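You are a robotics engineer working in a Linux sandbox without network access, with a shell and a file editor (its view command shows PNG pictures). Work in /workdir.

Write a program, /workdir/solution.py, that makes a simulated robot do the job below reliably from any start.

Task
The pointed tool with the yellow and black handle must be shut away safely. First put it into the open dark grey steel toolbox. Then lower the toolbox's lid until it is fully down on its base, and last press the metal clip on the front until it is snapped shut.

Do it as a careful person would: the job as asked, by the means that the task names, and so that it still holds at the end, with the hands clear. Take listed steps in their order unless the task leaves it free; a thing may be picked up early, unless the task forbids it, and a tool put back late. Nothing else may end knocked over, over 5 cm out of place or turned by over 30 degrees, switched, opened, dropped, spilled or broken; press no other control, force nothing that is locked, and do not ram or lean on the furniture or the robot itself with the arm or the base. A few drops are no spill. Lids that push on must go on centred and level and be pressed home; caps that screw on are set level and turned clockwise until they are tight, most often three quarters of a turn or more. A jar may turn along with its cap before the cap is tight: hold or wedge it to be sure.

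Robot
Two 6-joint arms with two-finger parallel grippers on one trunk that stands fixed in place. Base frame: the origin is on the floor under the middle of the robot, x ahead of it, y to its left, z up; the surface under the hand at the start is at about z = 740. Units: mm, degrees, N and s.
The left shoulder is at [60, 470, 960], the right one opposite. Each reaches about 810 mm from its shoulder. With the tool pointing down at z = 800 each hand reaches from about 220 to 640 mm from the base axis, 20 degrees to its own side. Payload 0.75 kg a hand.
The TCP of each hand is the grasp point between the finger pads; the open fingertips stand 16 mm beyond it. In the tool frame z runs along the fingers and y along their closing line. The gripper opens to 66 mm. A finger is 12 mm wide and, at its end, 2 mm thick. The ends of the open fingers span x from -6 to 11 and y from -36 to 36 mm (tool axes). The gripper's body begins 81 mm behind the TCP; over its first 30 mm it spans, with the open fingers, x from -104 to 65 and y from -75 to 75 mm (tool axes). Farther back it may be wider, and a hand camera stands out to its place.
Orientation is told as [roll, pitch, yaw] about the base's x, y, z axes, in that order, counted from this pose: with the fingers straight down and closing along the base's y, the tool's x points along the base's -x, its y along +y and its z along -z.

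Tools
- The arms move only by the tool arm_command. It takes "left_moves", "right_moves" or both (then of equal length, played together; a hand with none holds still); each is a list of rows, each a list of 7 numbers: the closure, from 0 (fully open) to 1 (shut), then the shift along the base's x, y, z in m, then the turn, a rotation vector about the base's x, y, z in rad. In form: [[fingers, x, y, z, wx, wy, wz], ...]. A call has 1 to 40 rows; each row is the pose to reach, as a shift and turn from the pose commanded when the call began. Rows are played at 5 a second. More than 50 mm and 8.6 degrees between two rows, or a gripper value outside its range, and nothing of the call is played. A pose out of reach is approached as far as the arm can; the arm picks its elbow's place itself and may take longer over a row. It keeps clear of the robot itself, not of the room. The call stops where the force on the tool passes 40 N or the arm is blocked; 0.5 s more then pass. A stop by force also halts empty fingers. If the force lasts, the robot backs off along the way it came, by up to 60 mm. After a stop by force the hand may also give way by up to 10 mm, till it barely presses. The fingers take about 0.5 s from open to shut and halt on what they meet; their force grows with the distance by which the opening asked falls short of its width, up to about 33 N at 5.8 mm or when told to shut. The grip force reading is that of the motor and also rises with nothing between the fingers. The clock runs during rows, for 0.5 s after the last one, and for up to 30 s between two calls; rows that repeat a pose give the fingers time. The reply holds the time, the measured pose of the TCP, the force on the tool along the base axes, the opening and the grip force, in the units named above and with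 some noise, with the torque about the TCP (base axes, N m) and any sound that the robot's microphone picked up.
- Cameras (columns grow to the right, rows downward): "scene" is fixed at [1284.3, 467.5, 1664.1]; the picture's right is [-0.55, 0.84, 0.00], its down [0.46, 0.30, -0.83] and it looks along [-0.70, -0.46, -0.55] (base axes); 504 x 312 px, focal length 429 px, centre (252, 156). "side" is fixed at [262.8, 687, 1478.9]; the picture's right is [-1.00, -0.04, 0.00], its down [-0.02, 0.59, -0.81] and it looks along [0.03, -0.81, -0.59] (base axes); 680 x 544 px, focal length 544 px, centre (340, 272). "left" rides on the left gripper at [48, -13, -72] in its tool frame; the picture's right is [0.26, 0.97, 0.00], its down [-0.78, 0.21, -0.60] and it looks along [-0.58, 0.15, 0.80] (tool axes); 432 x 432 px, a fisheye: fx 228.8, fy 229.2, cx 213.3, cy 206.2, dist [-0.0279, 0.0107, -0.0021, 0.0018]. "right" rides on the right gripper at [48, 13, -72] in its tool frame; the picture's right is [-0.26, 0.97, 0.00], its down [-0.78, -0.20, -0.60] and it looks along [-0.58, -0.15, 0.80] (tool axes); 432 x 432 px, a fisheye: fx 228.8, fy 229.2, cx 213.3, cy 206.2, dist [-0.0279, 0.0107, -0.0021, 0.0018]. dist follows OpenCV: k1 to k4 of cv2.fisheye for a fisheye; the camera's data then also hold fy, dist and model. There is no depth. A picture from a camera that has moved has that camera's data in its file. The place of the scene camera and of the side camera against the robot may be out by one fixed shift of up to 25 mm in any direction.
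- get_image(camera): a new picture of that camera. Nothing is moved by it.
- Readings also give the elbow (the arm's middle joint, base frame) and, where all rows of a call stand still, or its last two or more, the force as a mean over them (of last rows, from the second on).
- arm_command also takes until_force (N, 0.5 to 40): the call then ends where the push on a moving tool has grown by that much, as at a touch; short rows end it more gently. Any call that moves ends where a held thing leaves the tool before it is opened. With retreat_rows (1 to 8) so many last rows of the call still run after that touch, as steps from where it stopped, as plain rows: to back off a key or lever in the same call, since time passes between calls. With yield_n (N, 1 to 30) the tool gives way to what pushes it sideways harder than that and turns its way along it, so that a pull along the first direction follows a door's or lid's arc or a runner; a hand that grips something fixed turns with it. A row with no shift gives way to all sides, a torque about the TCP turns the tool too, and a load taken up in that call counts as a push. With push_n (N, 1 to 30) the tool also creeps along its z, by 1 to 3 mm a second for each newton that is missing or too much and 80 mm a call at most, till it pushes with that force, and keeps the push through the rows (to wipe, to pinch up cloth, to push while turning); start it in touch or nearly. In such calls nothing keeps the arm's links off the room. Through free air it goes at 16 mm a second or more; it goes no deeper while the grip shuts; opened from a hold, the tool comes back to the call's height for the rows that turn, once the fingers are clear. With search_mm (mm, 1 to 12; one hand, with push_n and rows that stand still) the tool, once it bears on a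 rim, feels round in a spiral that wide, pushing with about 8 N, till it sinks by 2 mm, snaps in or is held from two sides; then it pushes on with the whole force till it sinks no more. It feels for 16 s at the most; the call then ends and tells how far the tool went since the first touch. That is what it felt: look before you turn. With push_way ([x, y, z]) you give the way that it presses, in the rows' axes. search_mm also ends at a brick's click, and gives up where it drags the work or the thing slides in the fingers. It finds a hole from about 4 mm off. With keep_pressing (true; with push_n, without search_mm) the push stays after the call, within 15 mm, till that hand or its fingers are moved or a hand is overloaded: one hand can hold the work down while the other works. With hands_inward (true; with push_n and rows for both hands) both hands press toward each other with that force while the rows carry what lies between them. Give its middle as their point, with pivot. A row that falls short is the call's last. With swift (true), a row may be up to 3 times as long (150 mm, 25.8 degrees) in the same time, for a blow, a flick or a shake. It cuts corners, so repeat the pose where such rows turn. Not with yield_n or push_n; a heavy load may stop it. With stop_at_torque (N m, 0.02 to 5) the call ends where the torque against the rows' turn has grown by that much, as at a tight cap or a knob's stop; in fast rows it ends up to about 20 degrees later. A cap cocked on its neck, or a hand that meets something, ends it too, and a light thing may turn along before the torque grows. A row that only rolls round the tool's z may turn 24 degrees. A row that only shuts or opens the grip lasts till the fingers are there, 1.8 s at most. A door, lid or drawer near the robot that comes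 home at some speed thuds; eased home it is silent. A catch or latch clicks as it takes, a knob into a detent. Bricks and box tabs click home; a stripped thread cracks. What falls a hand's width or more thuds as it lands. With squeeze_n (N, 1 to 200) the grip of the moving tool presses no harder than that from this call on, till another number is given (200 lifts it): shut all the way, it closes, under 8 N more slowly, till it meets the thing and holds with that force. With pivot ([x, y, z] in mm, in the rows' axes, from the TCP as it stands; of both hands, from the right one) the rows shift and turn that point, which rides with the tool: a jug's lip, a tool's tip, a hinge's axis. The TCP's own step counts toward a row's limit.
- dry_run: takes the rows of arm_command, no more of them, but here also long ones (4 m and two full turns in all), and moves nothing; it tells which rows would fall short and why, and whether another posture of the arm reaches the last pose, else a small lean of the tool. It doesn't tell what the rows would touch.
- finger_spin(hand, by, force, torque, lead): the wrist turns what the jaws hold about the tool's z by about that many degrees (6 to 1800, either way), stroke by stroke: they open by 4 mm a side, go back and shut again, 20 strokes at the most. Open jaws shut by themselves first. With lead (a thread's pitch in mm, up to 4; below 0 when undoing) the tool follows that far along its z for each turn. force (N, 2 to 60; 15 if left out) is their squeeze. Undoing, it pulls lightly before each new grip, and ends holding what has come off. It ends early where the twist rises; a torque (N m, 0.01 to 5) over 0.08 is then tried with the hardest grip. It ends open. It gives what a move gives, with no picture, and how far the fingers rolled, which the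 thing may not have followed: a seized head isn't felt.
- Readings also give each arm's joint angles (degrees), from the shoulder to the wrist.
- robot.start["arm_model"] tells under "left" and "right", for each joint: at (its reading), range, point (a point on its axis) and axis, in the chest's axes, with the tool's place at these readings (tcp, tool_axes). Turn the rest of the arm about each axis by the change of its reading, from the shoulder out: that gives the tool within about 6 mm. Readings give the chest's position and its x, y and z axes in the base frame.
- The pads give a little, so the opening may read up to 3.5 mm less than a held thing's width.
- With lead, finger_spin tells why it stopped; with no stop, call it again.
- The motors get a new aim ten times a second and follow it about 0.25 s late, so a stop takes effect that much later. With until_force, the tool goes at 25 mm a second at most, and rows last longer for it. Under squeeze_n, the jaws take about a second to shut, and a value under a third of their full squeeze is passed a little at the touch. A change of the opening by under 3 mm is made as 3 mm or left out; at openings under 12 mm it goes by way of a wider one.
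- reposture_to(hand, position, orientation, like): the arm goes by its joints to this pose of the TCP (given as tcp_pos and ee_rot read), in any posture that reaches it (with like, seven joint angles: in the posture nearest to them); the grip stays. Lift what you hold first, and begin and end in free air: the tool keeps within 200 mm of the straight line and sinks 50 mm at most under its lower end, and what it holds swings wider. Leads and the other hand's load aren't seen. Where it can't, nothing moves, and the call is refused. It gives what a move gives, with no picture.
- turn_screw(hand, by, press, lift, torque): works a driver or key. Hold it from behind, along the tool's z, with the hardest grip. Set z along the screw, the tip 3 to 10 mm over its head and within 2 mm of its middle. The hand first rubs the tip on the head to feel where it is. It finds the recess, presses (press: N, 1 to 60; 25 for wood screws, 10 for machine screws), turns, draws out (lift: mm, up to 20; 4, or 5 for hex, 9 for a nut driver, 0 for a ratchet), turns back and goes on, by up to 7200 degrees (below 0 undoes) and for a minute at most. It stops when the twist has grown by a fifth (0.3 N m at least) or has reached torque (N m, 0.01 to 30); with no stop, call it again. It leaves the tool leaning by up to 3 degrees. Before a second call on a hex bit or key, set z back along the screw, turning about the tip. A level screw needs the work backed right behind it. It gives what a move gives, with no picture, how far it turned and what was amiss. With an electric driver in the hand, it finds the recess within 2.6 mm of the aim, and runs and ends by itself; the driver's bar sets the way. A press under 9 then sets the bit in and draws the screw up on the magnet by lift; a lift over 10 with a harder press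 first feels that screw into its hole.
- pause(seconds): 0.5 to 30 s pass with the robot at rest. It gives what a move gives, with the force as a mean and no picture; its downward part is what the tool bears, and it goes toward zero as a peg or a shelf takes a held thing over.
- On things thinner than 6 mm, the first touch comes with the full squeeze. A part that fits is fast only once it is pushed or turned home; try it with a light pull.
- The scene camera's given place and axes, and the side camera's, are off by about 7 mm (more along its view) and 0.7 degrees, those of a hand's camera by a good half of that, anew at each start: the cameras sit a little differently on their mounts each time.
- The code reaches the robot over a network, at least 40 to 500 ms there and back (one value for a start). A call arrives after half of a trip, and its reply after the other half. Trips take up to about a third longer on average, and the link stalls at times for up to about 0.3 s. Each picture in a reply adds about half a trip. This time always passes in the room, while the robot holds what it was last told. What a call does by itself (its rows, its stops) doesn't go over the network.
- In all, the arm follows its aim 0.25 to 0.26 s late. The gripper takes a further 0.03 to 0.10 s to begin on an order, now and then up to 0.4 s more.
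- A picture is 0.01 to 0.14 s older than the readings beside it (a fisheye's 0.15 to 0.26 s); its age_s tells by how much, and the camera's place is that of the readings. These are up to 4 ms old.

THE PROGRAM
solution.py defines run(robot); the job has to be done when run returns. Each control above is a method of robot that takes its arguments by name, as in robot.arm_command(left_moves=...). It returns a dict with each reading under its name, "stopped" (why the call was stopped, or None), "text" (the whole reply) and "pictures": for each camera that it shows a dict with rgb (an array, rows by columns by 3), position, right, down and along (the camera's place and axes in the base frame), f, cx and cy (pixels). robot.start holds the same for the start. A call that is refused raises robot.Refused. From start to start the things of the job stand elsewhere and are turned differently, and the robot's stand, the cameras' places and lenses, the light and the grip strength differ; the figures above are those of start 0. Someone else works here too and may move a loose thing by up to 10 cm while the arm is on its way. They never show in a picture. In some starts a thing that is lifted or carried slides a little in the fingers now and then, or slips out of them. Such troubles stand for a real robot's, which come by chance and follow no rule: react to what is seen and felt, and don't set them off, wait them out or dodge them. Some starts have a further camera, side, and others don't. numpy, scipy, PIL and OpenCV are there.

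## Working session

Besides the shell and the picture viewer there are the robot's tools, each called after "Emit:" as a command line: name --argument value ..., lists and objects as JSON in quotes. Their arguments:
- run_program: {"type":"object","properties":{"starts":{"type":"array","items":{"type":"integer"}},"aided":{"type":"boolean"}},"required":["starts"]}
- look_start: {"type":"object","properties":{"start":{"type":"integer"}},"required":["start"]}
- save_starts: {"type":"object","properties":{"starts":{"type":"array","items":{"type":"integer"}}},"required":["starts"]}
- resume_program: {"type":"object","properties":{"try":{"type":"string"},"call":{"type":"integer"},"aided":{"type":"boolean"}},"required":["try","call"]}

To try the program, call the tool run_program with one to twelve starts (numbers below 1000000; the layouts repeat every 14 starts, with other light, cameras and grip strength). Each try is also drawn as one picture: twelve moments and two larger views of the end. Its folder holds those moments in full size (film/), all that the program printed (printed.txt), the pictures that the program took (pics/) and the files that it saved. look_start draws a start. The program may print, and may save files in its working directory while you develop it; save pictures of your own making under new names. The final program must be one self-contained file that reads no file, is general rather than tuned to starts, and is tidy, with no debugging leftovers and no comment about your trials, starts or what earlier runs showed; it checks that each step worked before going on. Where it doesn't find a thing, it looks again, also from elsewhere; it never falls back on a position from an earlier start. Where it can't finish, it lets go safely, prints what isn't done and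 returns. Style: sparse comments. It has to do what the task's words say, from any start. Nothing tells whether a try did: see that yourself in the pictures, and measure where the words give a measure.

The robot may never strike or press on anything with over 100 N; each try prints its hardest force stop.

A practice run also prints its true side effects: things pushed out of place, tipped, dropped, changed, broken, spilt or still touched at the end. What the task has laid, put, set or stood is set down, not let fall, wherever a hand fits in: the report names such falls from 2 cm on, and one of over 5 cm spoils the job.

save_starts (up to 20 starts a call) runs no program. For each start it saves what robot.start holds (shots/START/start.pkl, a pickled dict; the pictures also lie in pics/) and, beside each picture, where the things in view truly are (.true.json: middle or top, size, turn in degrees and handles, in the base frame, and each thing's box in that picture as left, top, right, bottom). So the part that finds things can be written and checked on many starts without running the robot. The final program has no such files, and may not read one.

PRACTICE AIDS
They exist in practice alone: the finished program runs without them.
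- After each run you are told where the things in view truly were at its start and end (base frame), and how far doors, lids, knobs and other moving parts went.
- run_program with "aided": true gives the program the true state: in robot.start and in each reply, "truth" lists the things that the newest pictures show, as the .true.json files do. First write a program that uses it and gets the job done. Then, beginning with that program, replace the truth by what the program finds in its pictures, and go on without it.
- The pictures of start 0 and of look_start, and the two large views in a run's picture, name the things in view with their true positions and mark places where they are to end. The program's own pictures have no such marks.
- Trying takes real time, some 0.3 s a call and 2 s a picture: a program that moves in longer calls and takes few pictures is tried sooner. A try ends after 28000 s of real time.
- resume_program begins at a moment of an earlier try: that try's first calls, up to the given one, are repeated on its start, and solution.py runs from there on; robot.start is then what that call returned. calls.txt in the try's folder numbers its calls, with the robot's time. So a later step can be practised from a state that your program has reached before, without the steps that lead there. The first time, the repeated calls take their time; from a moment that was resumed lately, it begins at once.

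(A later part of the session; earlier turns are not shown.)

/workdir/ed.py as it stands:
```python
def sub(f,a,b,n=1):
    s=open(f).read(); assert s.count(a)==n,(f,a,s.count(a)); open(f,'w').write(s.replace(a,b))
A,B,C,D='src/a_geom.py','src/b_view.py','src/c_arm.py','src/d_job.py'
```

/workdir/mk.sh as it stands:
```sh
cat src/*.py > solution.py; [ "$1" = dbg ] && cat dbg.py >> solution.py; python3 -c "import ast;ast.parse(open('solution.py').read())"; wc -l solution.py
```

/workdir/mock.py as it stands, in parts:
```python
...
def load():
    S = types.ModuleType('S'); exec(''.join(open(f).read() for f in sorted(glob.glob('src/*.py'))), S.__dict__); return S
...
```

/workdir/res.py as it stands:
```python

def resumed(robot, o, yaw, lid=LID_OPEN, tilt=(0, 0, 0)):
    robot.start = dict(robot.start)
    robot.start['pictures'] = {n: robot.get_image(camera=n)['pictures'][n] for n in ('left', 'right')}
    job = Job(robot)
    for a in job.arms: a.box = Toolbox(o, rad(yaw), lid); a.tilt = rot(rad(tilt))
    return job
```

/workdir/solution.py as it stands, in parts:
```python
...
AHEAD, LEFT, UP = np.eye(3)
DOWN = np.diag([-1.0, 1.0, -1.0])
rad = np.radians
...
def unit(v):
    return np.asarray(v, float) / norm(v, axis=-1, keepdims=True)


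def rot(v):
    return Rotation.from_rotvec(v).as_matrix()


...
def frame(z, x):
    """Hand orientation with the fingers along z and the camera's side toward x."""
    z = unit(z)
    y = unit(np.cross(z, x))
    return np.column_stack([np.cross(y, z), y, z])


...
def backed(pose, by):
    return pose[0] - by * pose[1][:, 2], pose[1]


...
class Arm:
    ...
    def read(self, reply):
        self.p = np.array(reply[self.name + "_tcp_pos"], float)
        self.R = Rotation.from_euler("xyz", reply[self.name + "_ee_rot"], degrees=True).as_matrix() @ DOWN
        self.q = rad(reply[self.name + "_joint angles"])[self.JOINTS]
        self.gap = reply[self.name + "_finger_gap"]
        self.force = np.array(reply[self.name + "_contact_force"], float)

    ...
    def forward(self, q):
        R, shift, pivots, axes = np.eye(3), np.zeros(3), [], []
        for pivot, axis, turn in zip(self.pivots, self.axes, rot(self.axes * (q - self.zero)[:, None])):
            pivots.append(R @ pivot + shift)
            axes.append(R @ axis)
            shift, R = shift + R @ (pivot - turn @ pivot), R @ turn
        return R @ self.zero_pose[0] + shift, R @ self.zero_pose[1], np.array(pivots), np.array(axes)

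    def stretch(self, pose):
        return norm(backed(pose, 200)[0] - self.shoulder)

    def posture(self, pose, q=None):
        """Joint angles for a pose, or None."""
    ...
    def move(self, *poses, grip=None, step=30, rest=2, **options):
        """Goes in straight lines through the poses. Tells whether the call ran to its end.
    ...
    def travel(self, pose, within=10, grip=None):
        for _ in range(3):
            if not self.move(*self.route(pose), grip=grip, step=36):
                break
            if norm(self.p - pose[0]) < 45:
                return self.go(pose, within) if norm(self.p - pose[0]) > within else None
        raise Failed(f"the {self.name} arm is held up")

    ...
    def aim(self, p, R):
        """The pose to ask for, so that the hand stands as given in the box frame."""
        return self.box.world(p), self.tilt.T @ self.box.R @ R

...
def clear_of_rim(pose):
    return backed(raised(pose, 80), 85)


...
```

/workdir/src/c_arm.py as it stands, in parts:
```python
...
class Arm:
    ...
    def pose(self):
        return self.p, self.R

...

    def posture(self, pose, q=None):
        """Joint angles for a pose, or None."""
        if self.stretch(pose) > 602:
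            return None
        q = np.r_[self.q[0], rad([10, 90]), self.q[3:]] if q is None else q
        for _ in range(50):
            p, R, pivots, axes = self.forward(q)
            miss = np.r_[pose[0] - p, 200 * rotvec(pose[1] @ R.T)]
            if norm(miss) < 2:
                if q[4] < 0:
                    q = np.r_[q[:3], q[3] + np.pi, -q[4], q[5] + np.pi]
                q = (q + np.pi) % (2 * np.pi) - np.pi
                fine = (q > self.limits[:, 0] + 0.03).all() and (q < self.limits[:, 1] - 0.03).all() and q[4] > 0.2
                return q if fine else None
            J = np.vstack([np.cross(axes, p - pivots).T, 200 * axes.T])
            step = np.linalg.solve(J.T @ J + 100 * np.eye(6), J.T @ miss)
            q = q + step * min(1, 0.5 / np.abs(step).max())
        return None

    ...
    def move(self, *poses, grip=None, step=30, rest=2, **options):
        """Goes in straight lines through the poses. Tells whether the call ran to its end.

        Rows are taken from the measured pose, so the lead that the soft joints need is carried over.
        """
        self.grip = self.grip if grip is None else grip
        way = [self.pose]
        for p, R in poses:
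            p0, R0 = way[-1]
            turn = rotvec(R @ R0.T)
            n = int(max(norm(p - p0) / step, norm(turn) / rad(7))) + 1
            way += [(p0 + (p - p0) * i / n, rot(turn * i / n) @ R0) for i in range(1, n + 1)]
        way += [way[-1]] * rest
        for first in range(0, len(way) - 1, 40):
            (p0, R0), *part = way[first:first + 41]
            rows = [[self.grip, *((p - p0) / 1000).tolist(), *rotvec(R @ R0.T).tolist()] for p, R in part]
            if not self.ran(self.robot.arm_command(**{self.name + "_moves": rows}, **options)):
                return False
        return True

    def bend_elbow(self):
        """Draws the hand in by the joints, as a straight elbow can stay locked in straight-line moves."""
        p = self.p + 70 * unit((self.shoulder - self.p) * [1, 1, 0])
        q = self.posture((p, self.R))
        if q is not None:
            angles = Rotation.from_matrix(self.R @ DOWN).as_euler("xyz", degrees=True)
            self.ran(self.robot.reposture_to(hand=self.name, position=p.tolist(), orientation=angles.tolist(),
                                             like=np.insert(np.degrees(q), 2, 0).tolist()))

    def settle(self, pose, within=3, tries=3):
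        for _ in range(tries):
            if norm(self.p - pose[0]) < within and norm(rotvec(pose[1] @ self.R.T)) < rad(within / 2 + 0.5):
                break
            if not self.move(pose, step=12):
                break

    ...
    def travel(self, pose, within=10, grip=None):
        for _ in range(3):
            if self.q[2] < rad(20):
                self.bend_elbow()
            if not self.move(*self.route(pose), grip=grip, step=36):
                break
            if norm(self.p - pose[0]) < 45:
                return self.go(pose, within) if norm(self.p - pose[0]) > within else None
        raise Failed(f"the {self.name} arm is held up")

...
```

```bash
cd /workdir && cat src/*.py res.py > solution.py && cat >> solution.py <<'E'

def run(robot):
    job = resumed(robot, [489, -38, 741], -34.8, tilt=(3.2, 1.4, -2.4))
    a = job.right
    a.grip = 1.0
    a.tool = np.array([-13.2, 0, 6.1]), np.array([-1.0, 0, 0])
    print(a.p, np.degrees(a.q).round())
    bend = a.bend_elbow
    def spy():
        bend(); print('bent', a.p, np.degrees(a.q).round(), a.gap)
    a.bend_elbow = spy
    goal = clear_of_rim(a.aim(np.array([30, -140, 25.9]), frame([0.276, 0, -0.961], -LEFT)))
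    a.travel(goal)
    print(goal[0].round(), a.p, np.degrees(a.q).round(), a.gap)
E
```

```text
(no output)
```

Emit:
resume_program --try "034_start2708" --call 36

```text
start 2708: the program crashed; ended at 80 s after 3 calls; force stops 0; side effects: tool is still touched; picture: runs/036_start2708/film.png
truly, at the start (base frame, mm): punch-down tool middle [379.0, 269.0, 752.0], turned 167.0 degrees; steel toolbox middle [483.0, -40.0, 807.0], turned -125.0 degrees; steel toolbox lid middle [613.0, -131.0, 970.0], turned to 105.0 degrees (shut 0.0, open 105.0); toolbox latch middle [319.0, -5.0, 809.0], turned to 70.0 degrees (shut 0.0, open 70.0); wire nut middle [354.0, -162.0, 755.0], turned -119.0 degrees; wire nut middle [373.0, -134.0, 755.0], turned -124.0 degrees; pull grip box middle [426.0, -92.0, 764.0], turned -127.0 degrees; screwdriver middle [390.0, -44.0, 756.0], turned -126.0 degrees; outlet box middle [542.0, 44.0, 778.0], turned -125.0 degrees
truly, at the end (base frame, mm): punch-down tool middle [474.0, -87.0, 938.0], turned 47.0 degrees; steel toolbox middle [483.0, -40.0, 807.0], turned -125.0 degrees; steel toolbox lid middle [613.0, -131.0, 970.0], turned to 105.0 degrees (shut 0.0, open 105.0); toolbox latch middle [319.0, -5.0, 809.0], turned to 70.0 degrees (shut 0.0, open 70.0); pull grip box middle [426.0, -92.0, 764.0], turned -127.0 degrees; wire nut middle [373.0, -134.0, 755.0], turned -124.0 degrees; wire nut middle [354.0, -162.0, 755.0], turned -119.0 degrees; screwdriver middle [390.0, -44.0, 756.0], turned -126.0 degrees; wall plate middle [506.0, -32.0, 747.0], turned -123.0 degrees; outlet box middle [542.0, 44.0, 778.0], turned -125.0 degrees; cable tie roll middle [573.0, 110.0, 753.0], turned -126.0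 degrees; white test lead middle [551.0, 424.0, 743.0]; keystone jack middle [618.0, -372.0, 755.0], turned -108.0 degrees; keystone jack middle [567.0, -401.0, 755.0], turned -107.0 degrees; insert press power switch middle [734.0, 72.0, 795.0], turned to -24.0 degrees (shut -24.0, open 24.0); green test lead middle [621.0, 424.0, 743.0]
truly, parts that move: steel toolbox lid turns from 0 (shut) to 105 (open) degrees: 105 at the start, 105 to 105 on the way, 105 at the end; toolbox latch turns from 0 (shut) to 70 (open) degrees: 70 at the start, 70 to 70 on the way, 70 at the end; insert press power switch turns from -24 (shut) to 24 (open) degrees: -24 at the start, -24 to -24 on the way, -24 at the end; insert press handle slides from 0 (shut) to 62 (open) mm: -0 at the start, -0 to -0 on the way, -0 at the end
[ 445.  -112.6  958.1] [ 48.  66.   2. -18. 127. -12.]
bent [ 444.9 -112.5  957.8] [ 48.  66.   2. -18. 127. -12.] 21.1
Traceback (most recent call last):
  File "solution.py", line 1410, in run
    a.travel(goal)
    ~~~~~~~~^^^^^^
  File "solution.py", line 737, in travel
    if not self.move(*self.route(pose), grip=grip, step=36):
                      ~~~~~~~~~~^^^^^^
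  File "solution.py", line 674, in route
    raise Failed(f"the {self.name} arm finds no free way")
<run_path>.Failed: the right arm finds no free way
```

```bash
cd /workdir && cat runs/036_start2708/calls.txt | tail -4; cat src/*.py res.py > solution.py && cat >> solution.py <<'E'

def run(robot):
    job = resumed(robot, [489, -38, 741], -34.8, tilt=(3.2, 1.4, -2.4))
    a = job.right
    a.grip = 1.0
    ran = a.ran
    def spy(r):
        print([l for l in r['text'].splitlines() if not l.startswith(('left', 'chest'))], r['stopped']); return ran(r)
    a.ran = spy
    p = a.p + 70 * unit((a.shoulder - a.p) * [1, 1, 0])
    print(p, np.degrees(a.posture((p, a.R))))
    a.bend_elbow()
    for d in (100, 140):
        p = a.p + d * unit((a.shoulder - a.p) * [1, 1, 0]) + 20 * UP
        q = a.posture((p, a.R), rad([48, 10, 90, 0, 90, 0])); print(p, np.degrees(q))
        angles = Rotation.from_matrix(a.R @ DOWN).as_euler("xyz", degrees=True)
        try:
            spy(robot.reposture_to(hand='right', position=p.tolist(), orientation=angles.tolist(), like=np.insert(np.degrees(q), 2, 0).tolist()))
        except robot.Refused as e:
            print('refused', e)
        if a.q[2] > 0.5: break
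E
```

```text
36 78.0 s arm_command
37 78.1 s get_image
38 78.4 s get_image
39 79.8 s reposture_to
```

Emit:
resume_program --try "034_start2708" --call 36

```text
start 2708: the program ran to its end; ended at 82 s after 5 calls; force stops 0; side effects: tool is still touched; picture: runs/037_start2708/film.png
truly, at the start (base frame, mm): punch-down tool middle [379.0, 269.0, 752.0], turned 167.0 degrees; steel toolbox middle [483.0, -40.0, 807.0], turned -125.0 degrees; steel toolbox lid middle [613.0, -131.0, 970.0], turned to 105.0 degrees (shut 0.0, open 105.0); toolbox latch middle [319.0, -5.0, 809.0], turned to 70.0 degrees (shut 0.0, open 70.0); wire nut middle [354.0, -162.0, 755.0], turned -119.0 degrees; wire nut middle [373.0, -134.0, 755.0], turned -124.0 degrees; pull grip box middle [426.0, -92.0, 764.0], turned -127.0 degrees; screwdriver middle [390.0, -44.0, 756.0], turned -126.0 degrees; outlet box middle [542.0, 44.0, 778.0], turned -125.0 degrees
truly, at the end (base frame, mm): punch-down tool middle [474.0, -87.0, 937.0], turned 48.0 degrees; steel toolbox middle [483.0, -40.0, 807.0], turned -125.0 degrees; steel toolbox lid middle [613.0, -131.0, 970.0], turned to 105.0 degrees (shut 0.0, open 105.0); toolbox latch middle [319.0, -5.0, 809.0], turned to 70.0 degrees (shut 0.0, open 70.0); pull grip box middle [426.0, -92.0, 764.0], turned -127.0 degrees; wire nut middle [373.0, -134.0, 755.0], turned -124.0 degrees; wire nut middle [354.0, -162.0, 755.0], turned -119.0 degrees; screwdriver middle [390.0, -44.0, 756.0], turned -126.0 degrees; wall plate middle [506.0, -32.0, 747.0], turned -123.0 degrees; outlet box middle [542.0, 44.0, 778.0], turned -125.0 degrees; cable tie roll middle [573.0, 110.0, 753.0], turned -126.0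 degrees; white test lead middle [551.0, 424.0, 743.0]; keystone jack middle [618.0, -372.0, 755.0], turned -108.0 degrees; keystone jack middle [567.0, -401.0, 755.0], turned -107.0 degrees; insert press power switch middle [734.0, 72.0, 795.0], turned to -24.0 degrees (shut -24.0, open 24.0); green test lead middle [621.0, 424.0, 743.0]
truly, parts that move: steel toolbox lid turns from 0 (shut) to 105 (open) degrees: 105 at the start, 105 to 105 on the way, 105 at the end; toolbox latch turns from 0 (shut) to 70 (open) degrees: 70 at the start, 70 to 70 on the way, 70 at the end; insert press power switch turns from -24 (shut) to 24 (open) degrees: -24 at the start, -24 to -24 on the way, -24 at the end
[ 393.71015272 -160.23771159  958.1       ] [ 49.12006767  31.67625192  65.91937475 -14.43378851  98.12157064
  -2.46995979]
['time_s: 79.8', 'right_tcp_pos: [444.9, -112.5, 957.8]', 'right_ee_rot: [-14.2, 16.0, 49.4]', 'right_contact_force: [17.2, 18.5, 10.6]', 'right_ft_torque: [0.2, -0.1, 0.1]', 'right_finger_gap: 21.1', 'right_grip_force: 33.4', 'right_joint angles: [48.3, 65.6, 0.0, 2.0, -18.2, 126.7, -12.2]', 'right_elbow: [257.9, -248.0, 1029.8]'] None
[ 371.64710589 -180.57358889  977.8       ] [ 49.51344366  24.60516754  73.88206736 -14.28789963  97.35702775
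  -1.78644599]
['time_s: 80.8', 'right_tcp_pos: [444.8, -112.5, 957.6]', 'right_ee_rot: [-14.2, 16.0, 49.4]', 'right_contact_force: [17.0, 18.4, 10.6]', 'right_ft_torque: [0.19, -0.12, 0.02]', 'right_finger_gap: 21.1', 'right_grip_force: 33.0', 'right_joint angles: [48.3, 65.6, 0.0, 2.0, -18.2, 126.7, -12.2]', 'right_elbow: [258.0, -247.1, 1030.0]'] None
[ 342.25830427 -207.81631884  977.6       ] [ 50.12701874  16.75303362  86.07076843 -14.0195451   93.30716197
  -0.13794005]
['time_s: 81.9', 'right_tcp_pos: [444.8, -112.6, 957.3]', 'right_ee_rot: [-14.2, 16.0, 49.4]', 'right_contact_force: [17.4, 17.8, 11.4]', 'right_ft_torque: [0.22, -0.09, 0.07]', 'right_finger_gap: 21.1', 'right_grip_force: 33.1', 'right_joint angles: [48.3, 65.6, 0.0, 2.0, -18.2, 126.7, -12.2]', 'right_elbow: [258.0, -247.0, 1029.1]'] None
```

```bash
cd /workdir && cat src/*.py res.py > solution.py && cat >> solution.py <<'E'

def run(robot):
    job = resumed(robot, [489, -38, 741], -34.8, tilt=(3.2, 1.4, -2.4))
    a = job.right
    a.grip = 1.0
    def show(tag): print(tag, a.p.round(), (100 * a.R[:, 2]).round(), np.degrees(a.q).round(), a.force.round(), round(a.stretch(a.pose)))
    show('start')
    inward = unit((a.shoulder - a.p) * [1, 1, 0])
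    try:
        r = robot.dry_run(right_moves=[[1, *(inward * 0.04 * i), 0, 0, 0] for i in (1, 2, 3)]); print(r['text'][:600])
    except robot.Refused as e: print('refused', e)
    a.move((a.p + 100 * inward, a.R)); show('inward')
    if a.q[2] > 0.5: return
    a.move((a.p, rot(np.cross(-inward, UP) * rad(30)) @ a.R)); show('tilted')
    if a.q[2] > 0.5: return
    try:
        r = robot.reposture_to(hand='right', position=[330, -250, 1050], orientation=[0, 0, 50]); a.read(r); show('repost'); print(r['text'][:300])
    except robot.Refused as e: print('refused', e)
E
```

```text
(no output)
```

Emit:
resume_program --try "034_start2708" --call 36

```text
start 2708: the program ran to its end; ended at 85 s after 6 calls; force stops 0; side effects: tool is still touched; picture: runs/038_start2708/film.png
truly, at the start (base frame, mm): punch-down tool middle [379.0, 269.0, 752.0], turned 167.0 degrees; steel toolbox middle [483.0, -40.0, 807.0], turned -125.0 degrees; steel toolbox lid middle [613.0, -131.0, 970.0], turned to 105.0 degrees (shut 0.0, open 105.0); toolbox latch middle [319.0, -5.0, 809.0], turned to 70.0 degrees (shut 0.0, open 70.0); wire nut middle [354.0, -162.0, 755.0], turned -119.0 degrees; wire nut middle [373.0, -134.0, 755.0], turned -124.0 degrees; pull grip box middle [426.0, -92.0, 764.0], turned -127.0 degrees; screwdriver middle [390.0, -44.0, 756.0], turned -126.0 degrees; outlet box middle [542.0, 44.0, 778.0], turned -125.0 degrees
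truly, at the end (base frame, mm): punch-down tool middle [492.0, -116.0, 1043.0], turned 49.0 degrees; steel toolbox middle [483.0, -40.0, 807.0], turned -125.0 degrees; steel toolbox lid middle [613.0, -131.0, 970.0], turned to 105.0 degrees (shut 0.0, open 105.0); toolbox latch middle [319.0, -5.0, 809.0], turned to 70.0 degrees (shut 0.0, open 70.0); outlet box middle [542.0, 44.0, 778.0], turned -125.0 degrees; cable tie roll middle [573.0, 110.0, 753.0], turned -126.0 degrees; pull grip box middle [426.0, -92.0, 764.0], turned -127.0 degrees; screwdriver middle [390.0, -44.0, 756.0], turned -126.0 degrees; wire nut middle [373.0, -134.0, 755.0], turned -124.0 degrees; wire nut middle [354.0, -162.0, 755.0], turned -119.0 degrees; wall plate middle [506.0, -32.0, 747.0], turned -123.0 degrees; white test lead middle [551.0, 424.0, 743.0]; green test lead middle [621.0, 424.0, 743.0]; insert press power switch middle [734.0, 72.0, 795.0], turned to -24.0 degrees (shut -24.0, open 24.0); keystone jack middle [618.0, -372.0, 755.0], turned -108.0 degrees; keystone jack middle [567.0, -401.0, 755.0], turned -107.0 degrees
truly, parts that move: steel toolbox lid turns from 0 (shut) to 105 (open) degrees: 105 at the start, 105 to 105 on the way, 105 at the end; toolbox latch turns from 0 (shut) to 70 (open) degrees: 70 at the start, 70 to 70 on the way, 70 at the end; insert press power switch turns from -24 (shut) to 24 (open) degrees: -24 at the start, -24 to -24 on the way, -24 at the end
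start [ 445. -113.  958.] [  1. -36. -93.] [ 48.  66.   2. -18. 127. -12.] [17. 18. 11.] 604
every row is in reach
inward [ 445. -112.  958.] [  1. -36. -93.] [ 48.  66.   2. -18. 127. -12.] [17. 18. 12.] 604
tilted [ 442. -110.  960.] [  8. -43. -90.] [ 51.  66.   2. -24. 127.  -9.] [20. 23. 13.] 604
repost [ 463. -144. 1052.] [  -3.   -4. -100.] [ 39.  55.   1.  -1. 127. -11.] [-16. -11. -19.] 603
time_s: 84.5
left_tcp_pos: [396.6, 198.3, 975.2]
left_ee_rot: [-90.2, 1.6, -2.3]
left_contact_force: [4.1, -1.7, -5.9]
left_ft_torque: [0.07, 0.02, 0.15]
left_finger_gap: 65.9
left_grip_force: 0.1
left_joint angles: [11.8, 22.8, 0.0, 120.1, 97.6, 84.4, -51.6]
left_elbow: [227.0, 435.0, 1214.2]
right
```

```bash
cd /workdir && cat src/*.py res.py > solution.py && cat >> solution.py <<'E'

def run(robot):
    job = resumed(robot, [489, -38, 741], -34.8, tilt=(3.2, 1.4, -2.4))
    a = job.right
    a.grip = 1.0
    def show(tag): print(tag, a.p.round(), (100 * a.R[:, 2]).round(), np.degrees(a.q).round(), a.force.round(), round(a.stretch(a.pose)))
    for e in (2, 6, 10, 14, 18, 25):
        q = a.q.copy(); q[2] = rad(e); print(e, round(a.stretch(a.forward(q)[:2]), 1), end='; ')
    show('start')
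    def joints(q, tag):
        p, R = a.forward(q)[:2]
        angles = Rotation.from_matrix(R @ DOWN).as_euler("xyz", degrees=True)
        try:
            a.read(robot.reposture_to(hand='right', position=p.tolist(), orientation=angles.tolist(), like=np.insert(np.degrees(q), 2, 0).tolist())); print(p.round(), end=' '); show(tag)
        except robot.Refused as e: print('refused', e)
    joints(rad([42, 45, 25, -10, 124, -12]), 'near full stretch')
    for i in range(4):
        if a.q[2] > rad(20): break
        outward = unit(backed(a.pose, 200)[0] - a.shoulder)
        a.move((a.p + 12 * outward, rot(unit(np.cross(UP, outward)) * rad(6)) @ a.R), rest=6); show('out')
    joints(rad([42, 20, 75, -10, 95, -12]), 'bent')
E
```

```text
(no output)
```

Emit:
resume_program --try "034_start2708" --call 36

```text
start 2708: the program ran to its end; ended at 83 s after 5 calls; force stops 0; side effects: tool is still touched; picture: runs/039_start2708/film.png
truly, at the start (base frame, mm): punch-down tool middle [379.0, 269.0, 752.0], turned 167.0 degrees; steel toolbox middle [483.0, -40.0, 807.0], turned -125.0 degrees; steel toolbox lid middle [613.0, -131.0, 970.0], turned to 105.0 degrees (shut 0.0, open 105.0); toolbox latch middle [319.0, -5.0, 809.0], turned to 70.0 degrees (shut 0.0, open 70.0); wire nut middle [354.0, -162.0, 755.0], turned -119.0 degrees; wire nut middle [373.0, -134.0, 755.0], turned -124.0 degrees; pull grip box middle [426.0, -92.0, 764.0], turned -127.0 degrees; screwdriver middle [390.0, -44.0, 756.0], turned -126.0 degrees; outlet box middle [542.0, 44.0, 778.0], turned -125.0 degrees
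truly, at the end (base frame, mm): punch-down tool middle [422.0, -181.0, 965.0], turned 50.0 degrees; steel toolbox middle [483.0, -40.0, 807.0], turned -125.0 degrees; steel toolbox lid middle [613.0, -131.0, 970.0], turned to 105.0 degrees (shut 0.0, open 105.0); toolbox latch middle [319.0, -5.0, 809.0], turned to 70.0 degrees (shut 0.0, open 70.0); wire nut middle [354.0, -162.0, 755.0], turned -119.0 degrees; wire nut middle [373.0, -134.0, 755.0], turned -124.0 degrees; pull grip box middle [426.0, -92.0, 764.0], turned -127.0 degrees; outlet box middle [542.0, 44.0, 778.0], turned -125.0 degrees; cable tie roll middle [573.0, 110.0, 753.0], turned -126.0 degrees; screwdriver middle [390.0, -44.0, 756.0], turned -126.0 degrees; wall plate middle [506.0, -32.0, 747.0], turned -123.0 degrees; keystone jack middle [567.0, -401.0, 755.0], turned -107.0 degrees; white test lead middle [551.0, 424.0, 743.0]; keystone jack middle [618.0, -372.0, 755.0], turned -108.0 degrees; keystone jack middle [571.0, -437.0, 755.0], turned -114.0 degrees; keystone jack middle [616.0, -404.0, 755.0], turned -97.0 degrees
truly, parts that move: steel toolbox lid turns from 0 (shut) to 105 (open) degrees: 105 at the start, 105 to 105 on the way, 105 at the end; toolbox latch turns from 0 (shut) to 70 (open) degrees: 70 at the start, 70 to 70 on the way, 70 at the end; insert press power switch turns from -24 (shut) to 24 (open) degrees: -24 at the start, -24 to -24 on the way, -24 at the end
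2 604.0; 6 605.3; 10 605.9; 14 605.8; 18 604.9; 25 601.7; start [ 445. -113.  958.] [  1. -36. -93.] [ 48.  66.   2. -18. 127. -12.] [17. 18. 11.] 604
[ 441. -165. 1041.] near full stretch [ 461. -138.  987.] [ -2. -31. -95.] [ 44.  60.   6. -15. 126. -15.] [-13. -11. -19.] 605
out [ 444. -162. 1017.] [-12. -30. -94.] [ 42.  48.  24. -10. 125. -12.] [24. 23.  7.] 602
[ 398. -213. 1002.] bent [ 398. -211.  984.] [ -5. -28. -96.] [ 42.  23.  74. -10.  96. -12.] [17. 16.  3.] 516
```

Emit:
save_starts --starts '[3000,3001,3002,3003,3004,3005,3006,3007,3008,3009,3010,3011,3012,3013,3014,3015,3016,3017,3018,3019]'

```text
shots/3000: start.pkl, pics/000_scene.true.json, pics/000_right.true.json, pics/000_left.true.json, pics/000_side.true.json
shots/3001: start.pkl, pics/000_scene.true.json, pics/000_right.true.json, pics/000_left.true.json, pics/000_side.true.json
shots/3002: start.pkl, pics/000_scene.true.json, pics/000_right.true.json, pics/000_left.true.json, pics/000_side.true.json
shots/3003: start.pkl, pics/000_scene.true.json, pics/000_right.true.json, pics/000_left.true.json, pics/000_side.true.json
shots/3004: start.pkl, pics/000_scene.true.json, pics/000_right.true.json, pics/000_left.true.json, pics/000_side.true.json
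shots/3005: start.pkl, pics/000_scene.true.json, pics/000_right.true.json, pics/000_left.true.json, pics/000_side.true.json
shots/3006: start.pkl, pics/000_scene.true.json, pics/000_right.true.json, pics/000_left.true.json, pics/000_side.true.json
shots/3007: start.pkl, pics/000_scene.true.json, pics/000_right.true.json, pics/000_left.true.json, pics/000_side.true.json
shots/3008: start.pkl, pics/000_scene.true.json, pics/000_right.true.json, pics/000_left.true.json, pics/000_side.true.json
shots/3009: start.pkl, pics/000_scene.true.json, pics/000_right.true.json, pics/000_left.true.json, pics/000_side.true.json
shots/3010: start.pkl, pics/000_scene.true.json, pics/000_right.true.json, pics/000_left.true.json, pics/000_side.true.json
shots/3011: start.pkl, pics/000_scene.true.json, pics/000_right.true.json, pics/000_left.true.json, pics/000_side.true.json
shots/3012: start.pkl, pics/000_scene.true.json, pics/000_right.true.json, pics/000_left.true.json, pics/000_side.true.json
shots/3013: start.pkl, pics/000_scene.true.json, pics/000_right.true.json, pics/000_left.true.json, pics/000_side.true.json
shots/3014: start.pkl, pics/000_scene.true.json, pics/000_right.true.json, pics/000_left.true.json, pics/000_side.true.json
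shots/3015: start.pkl, pics/000_scene.true.json, pics/000_right.true.json, pics/000_left.true.json, pics/000_side.true.json
shots/3016: start.pkl, pics/000_scene.true.json, pics/000_right.true.json, pics/000_left.true.json, pics/000_side.true.json
shots/3017: start.pkl, pics/000_scene.true.json, pics/000_right.true.json, pics/000_left.true.json, pics/000_side.true.json
shots/3018: start.pkl, pics/000_scene.true.json, pics/000_right.true.json, pics/000_left.true.json, pics/000_side.true.json
shots/3019: start.pkl, pics/000_scene.true.json, pics/000_right.true.json, pics/000_left.true.json, pics/000_side.true.json
```

Emit:
save_starts --starts '[3020,3021,3022,3023,3024,3025,3026,3027,3028,3029,3030,3031,3032,3033,3034,3035,3036,3037,3038,3039]'

```text
shots/3020: start.pkl, pics/000_scene.true.json, pics/000_right.true.json, pics/000_left.true.json, pics/000_side.true.json
shots/3021: start.pkl, pics/000_scene.true.json, pics/000_right.true.json, pics/000_left.true.json, pics/000_side.true.json
shots/3022: start.pkl, pics/000_scene.true.json, pics/000_right.true.json, pics/000_left.true.json, pics/000_side.true.json
shots/3023: start.pkl, pics/000_scene.true.json, pics/000_right.true.json, pics/000_left.true.json, pics/000_side.true.json
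shots/3024: start.pkl, pics/000_scene.true.json, pics/000_right.true.json, pics/000_left.true.json, pics/000_side.true.json
shots/3025: start.pkl, pics/000_scene.true.json, pics/000_right.true.json, pics/000_left.true.json, pics/000_side.true.json
shots/3026: start.pkl, pics/000_scene.true.json, pics/000_right.true.json, pics/000_left.true.json, pics/000_side.true.json
shots/3027: start.pkl, pics/000_scene.true.json, pics/000_right.true.json, pics/000_left.true.json, pics/000_side.true.json
shots/3028: start.pkl, pics/000_scene.true.json, pics/000_right.true.json, pics/000_left.true.json, pics/000_side.true.json
shots/3029: start.pkl, pics/000_scene.true.json, pics/000_right.true.json, pics/000_left.true.json, pics/000_side.true.json
shots/3030: start.pkl, pics/000_scene.true.json, pics/000_right.true.json, pics/000_left.true.json, pics/000_side.true.json
shots/3031: start.pkl, pics/000_scene.true.json, pics/000_right.true.json, pics/000_left.true.json, pics/000_side.true.json
shots/3032: start.pkl, pics/000_scene.true.json, pics/000_right.true.json, pics/000_left.true.json, pics/000_side.true.json
shots/3033: start.pkl, pics/000_scene.true.json, pics/000_right.true.json, pics/000_left.true.json, pics/000_side.true.json
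shots/3034: start.pkl, pics/000_scene.true.json, pics/000_right.true.json, pics/000_left.true.json, pics/000_side.true.json
shots/3035: start.pkl, pics/000_scene.true.json, pics/000_right.true.json, pics/000_left.true.json, pics/000_side.true.json
shots/3036: start.pkl, pics/000_scene.true.json, pics/000_right.true.json, pics/000_left.true.json, pics/000_side.true.json
shots/3037: start.pkl, pics/000_scene.true.json, pics/000_right.true.json, pics/000_left.true.json, pics/000_side.true.json
shots/3038: start.pkl, pics/000_scene.true.json, pics/000_right.true.json, pics/000_left.true.json, pics/000_side.true.json
shots/3039: start.pkl, pics/000_scene.true.json, pics/000_right.true.json, pics/000_left.true.json, pics/000_side.true.json
```

```bash
cd /workdir && cp final_candidate1.py solution.py && python3 - <<'E'
import pickle,glob,numpy as np,re
rows={}
for f in glob.glob('shots/*/start.pkl'):
    s=pickle.load(open(f,'rb')); rows[int(f.split('/')[1])]=s
for f in sorted(glob.glob('runs/0*/rec.pkl')):
    try: s=pickle.load(open(f,'rb'))[0]
    except Exception: continue
    if s.get('time_s',1)==0: rows[int(re.search(r'start(\d+)',f)[1])]=s
print(len(rows))
for n,s in sorted(rows.items(),key=lambda x:min(x[1]['left_joint angles'][3],x[1]['right_joint angles'][3]))[:14]:
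    print(n,n%14,s['left_tcp_pos'],s['left_ee_rot'],s['left_joint angles'],s['right_joint angles'][3])
E
```

```text
117
18 4 [286.9, 46.6, 1128.5] [0.0, 0.1, -0.1] [61.8, 39.2, 0.0, 15.4, 0.1, 125.4, 61.7] 72.3
51 9 [287.1, 45.8, 1125.1] [0.5, 0.3, -0.1] [61.8, 39.6, 0.0, 15.5, 0.0, 125.5, 61.8] 77.4
3026 2 [286.7, 45.7, 1124.8] [0.6, 0.3, 0.0] [61.9, 39.6, 0.0, 15.6, 0.0, 125.4, 61.8] 79.3
2506 0 [286.5, 46.3, 1125.5] [0.6, 0.4, -0.2] [61.8, 39.5, 0.0, 15.7, 0.2, 125.6, 61.7] 68.9
16 2 [287.1, 46.5, 1125.0] [0.7, 0.3, 0.0] [61.8, 39.4, 0.0, 15.9, 0.0, 125.4, 61.8] 69.9
3011 1 [286.9, 47.3, 1125.8] [0.7, 0.3, -0.1] [61.8, 39.0, 0.0, 16.5, 0.0, 125.2, 61.6] 73.2
31 3 [286.3, 48.4, 1125.4] [0.7, 0.4, -0.1] [61.7, 37.4, 0.0, 19.7, 0.1, 123.7, 61.7] 81.2
12 12 [287.1, 49.0, 1128.4] [0.2, 0.0, 0.0] [61.7, 36.7, 0.0, 20.2, 0.0, 123.2, 61.6] 81.0
1 1 [286.5, 50.7, 1125.9] [0.6, 0.3, -0.1] [61.7, 35.5, 0.0, 23.2, 0.0, 122.0, 61.5] 78.4
0 0 [285.5, 53.5, 1125.5] [0.6, 0.4, -0.1] [61.5, 33.5, 0.0, 26.9, 0.2, 120.4, 61.4] 82.2
55 13 [285.0, 53.9, 1125.3] [0.7, 0.5, -0.2] [61.5, 33.2, 0.0, 27.5, 0.2, 120.2, 61.4] 58.5
68 12 [285.6, 54.8, 1126.3] [0.6, 0.3, 0.0] [61.5, 33.1, 0.0, 27.6, 0.0, 120.1, 61.5] 68.8
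26 12 [285.7, 55.2, 1126.5] [0.6, 0.3, 0.0] [61.5, 32.8, 0.0, 28.0, 0.0, 119.9, 61.4] 71.6
19 5 [285.3, 56.1, 1126.1] [0.7, 0.3, -0.1] [61.5, 32.4, 0.0, 28.7, 0.0, 119.6, 61.3] 63.2
```

```bash
cd /workdir && python3 - <<'E'
from ed import *
s=open(C).read()
i=s.index('    def bend_elbow(self):'); j=s.index('    def settle(')
s=s[:i]+s[j:]
open(C,'w').write(s)
sub(C,'''            if self.q[2] < rad(20):
                self.bend_elbow()
''','')
sub(C,'''    def posture(self, pose, q=None):
''','''    def within_reach(self, pose):
        """The pose, drawn in where it would straighten the elbow, which can lock there."""
        outward = unit(backed(pose, 200)[0] - self.shoulder)
        return pose[0] - outward * max(self.stretch(pose) - 585, 0), pose[1]

    def posture(self, pose, q=None):
''')
sub(C,"        for p, R in poses:\n            p0, R0 = way[-1]","        for p, R in map(self.within_reach, poses):\n            p0, R0 = way[-1]")
E
diff src_v1/c_arm.py src/c_arm.py; sh mk.sh; awk 'length>120{print FILENAME": "FNR": "length}' solution.py; sh mk.sh dbg
```

```text
57a58
>         self.withdrawn = True
84a86,90
>     def within_reach(self, pose):
>         """The pose, drawn in where it would straighten the elbow, which can lock there."""
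>         outward = unit(backed(pose, 200)[0] - self.shoulder)
>         return pose[0] - outward * max(self.stretch(pose) - 585, 0), pose[1]
> 
130a137
>         reach = np.maximum(self.stretch(self.pose) - 80 * shares, self.stretch(pose) - 80 * shares[::-1]).clip(560)
136c143
<             for s, R, want in zip(shares, turns, wanted):
---
>             for s, R, want, most in zip(shares, turns, wanted, reach):
142c149
<                 spare = min(spare, clearance(points @ R.T + p, solids) - want)
---
>                 spare = min(spare, clearance(points @ R.T + p, solids) - want, most - self.stretch((p, R)))
151a159,172
>     def ran(self, reply):
>         """Takes in the reply to a move, and tells whether the move ran to its end."""
>         self.read(reply)
>         self.other.read(reply)
>         self.withdrawn = False
>         self.heard += " ".join(line for line in reply["text"].splitlines() if line.startswith("heard"))
>         for arm in (self, self.other):
>             if arm.tool is not None and arm.gap < 12:
>                 arm.tool = None
>                 raise Failed("the tool slipped out of the fingers")
>         if reply["stopped"]:
>             self.wound = self.other.wound = np.zeros(3)
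>         return not reply["stopped"]
> 
159c180
<         for p, R in poses:
---
>         for p, R in map(self.within_reach, poses):
168,177c189
<             reply = self.robot.arm_command(**{self.name + "_moves": rows}, **options)
<             self.read(reply)
<             self.other.read(reply)
<             self.heard += " ".join(line for line in reply["text"].splitlines() if line.startswith("heard"))
<             for arm in (self, self.other):
<                 if arm.tool is not None and arm.gap < 12:
<                     arm.tool = None
<                     raise Failed("the tool slipped out of the fingers")
<             if reply["stopped"]:
<                 self.wound = self.other.wound = np.zeros(3)
---
>             if not self.ran(self.robot.arm_command(**{self.name + "_moves": rows}, **options)):
230c242,244
<         self.move(raised(self.pose, 110) if self.p[2] < TABLE + 120 else backed(self.pose, 80), step=20)
---
>         if not self.withdrawn:
>             self.move(raised(self.pose, 110) if self.p[2] < TABLE + 120 else backed(self.pose, 80), step=20)
>             self.withdrawn = True
1384 solution.py
1465 solution.py
```

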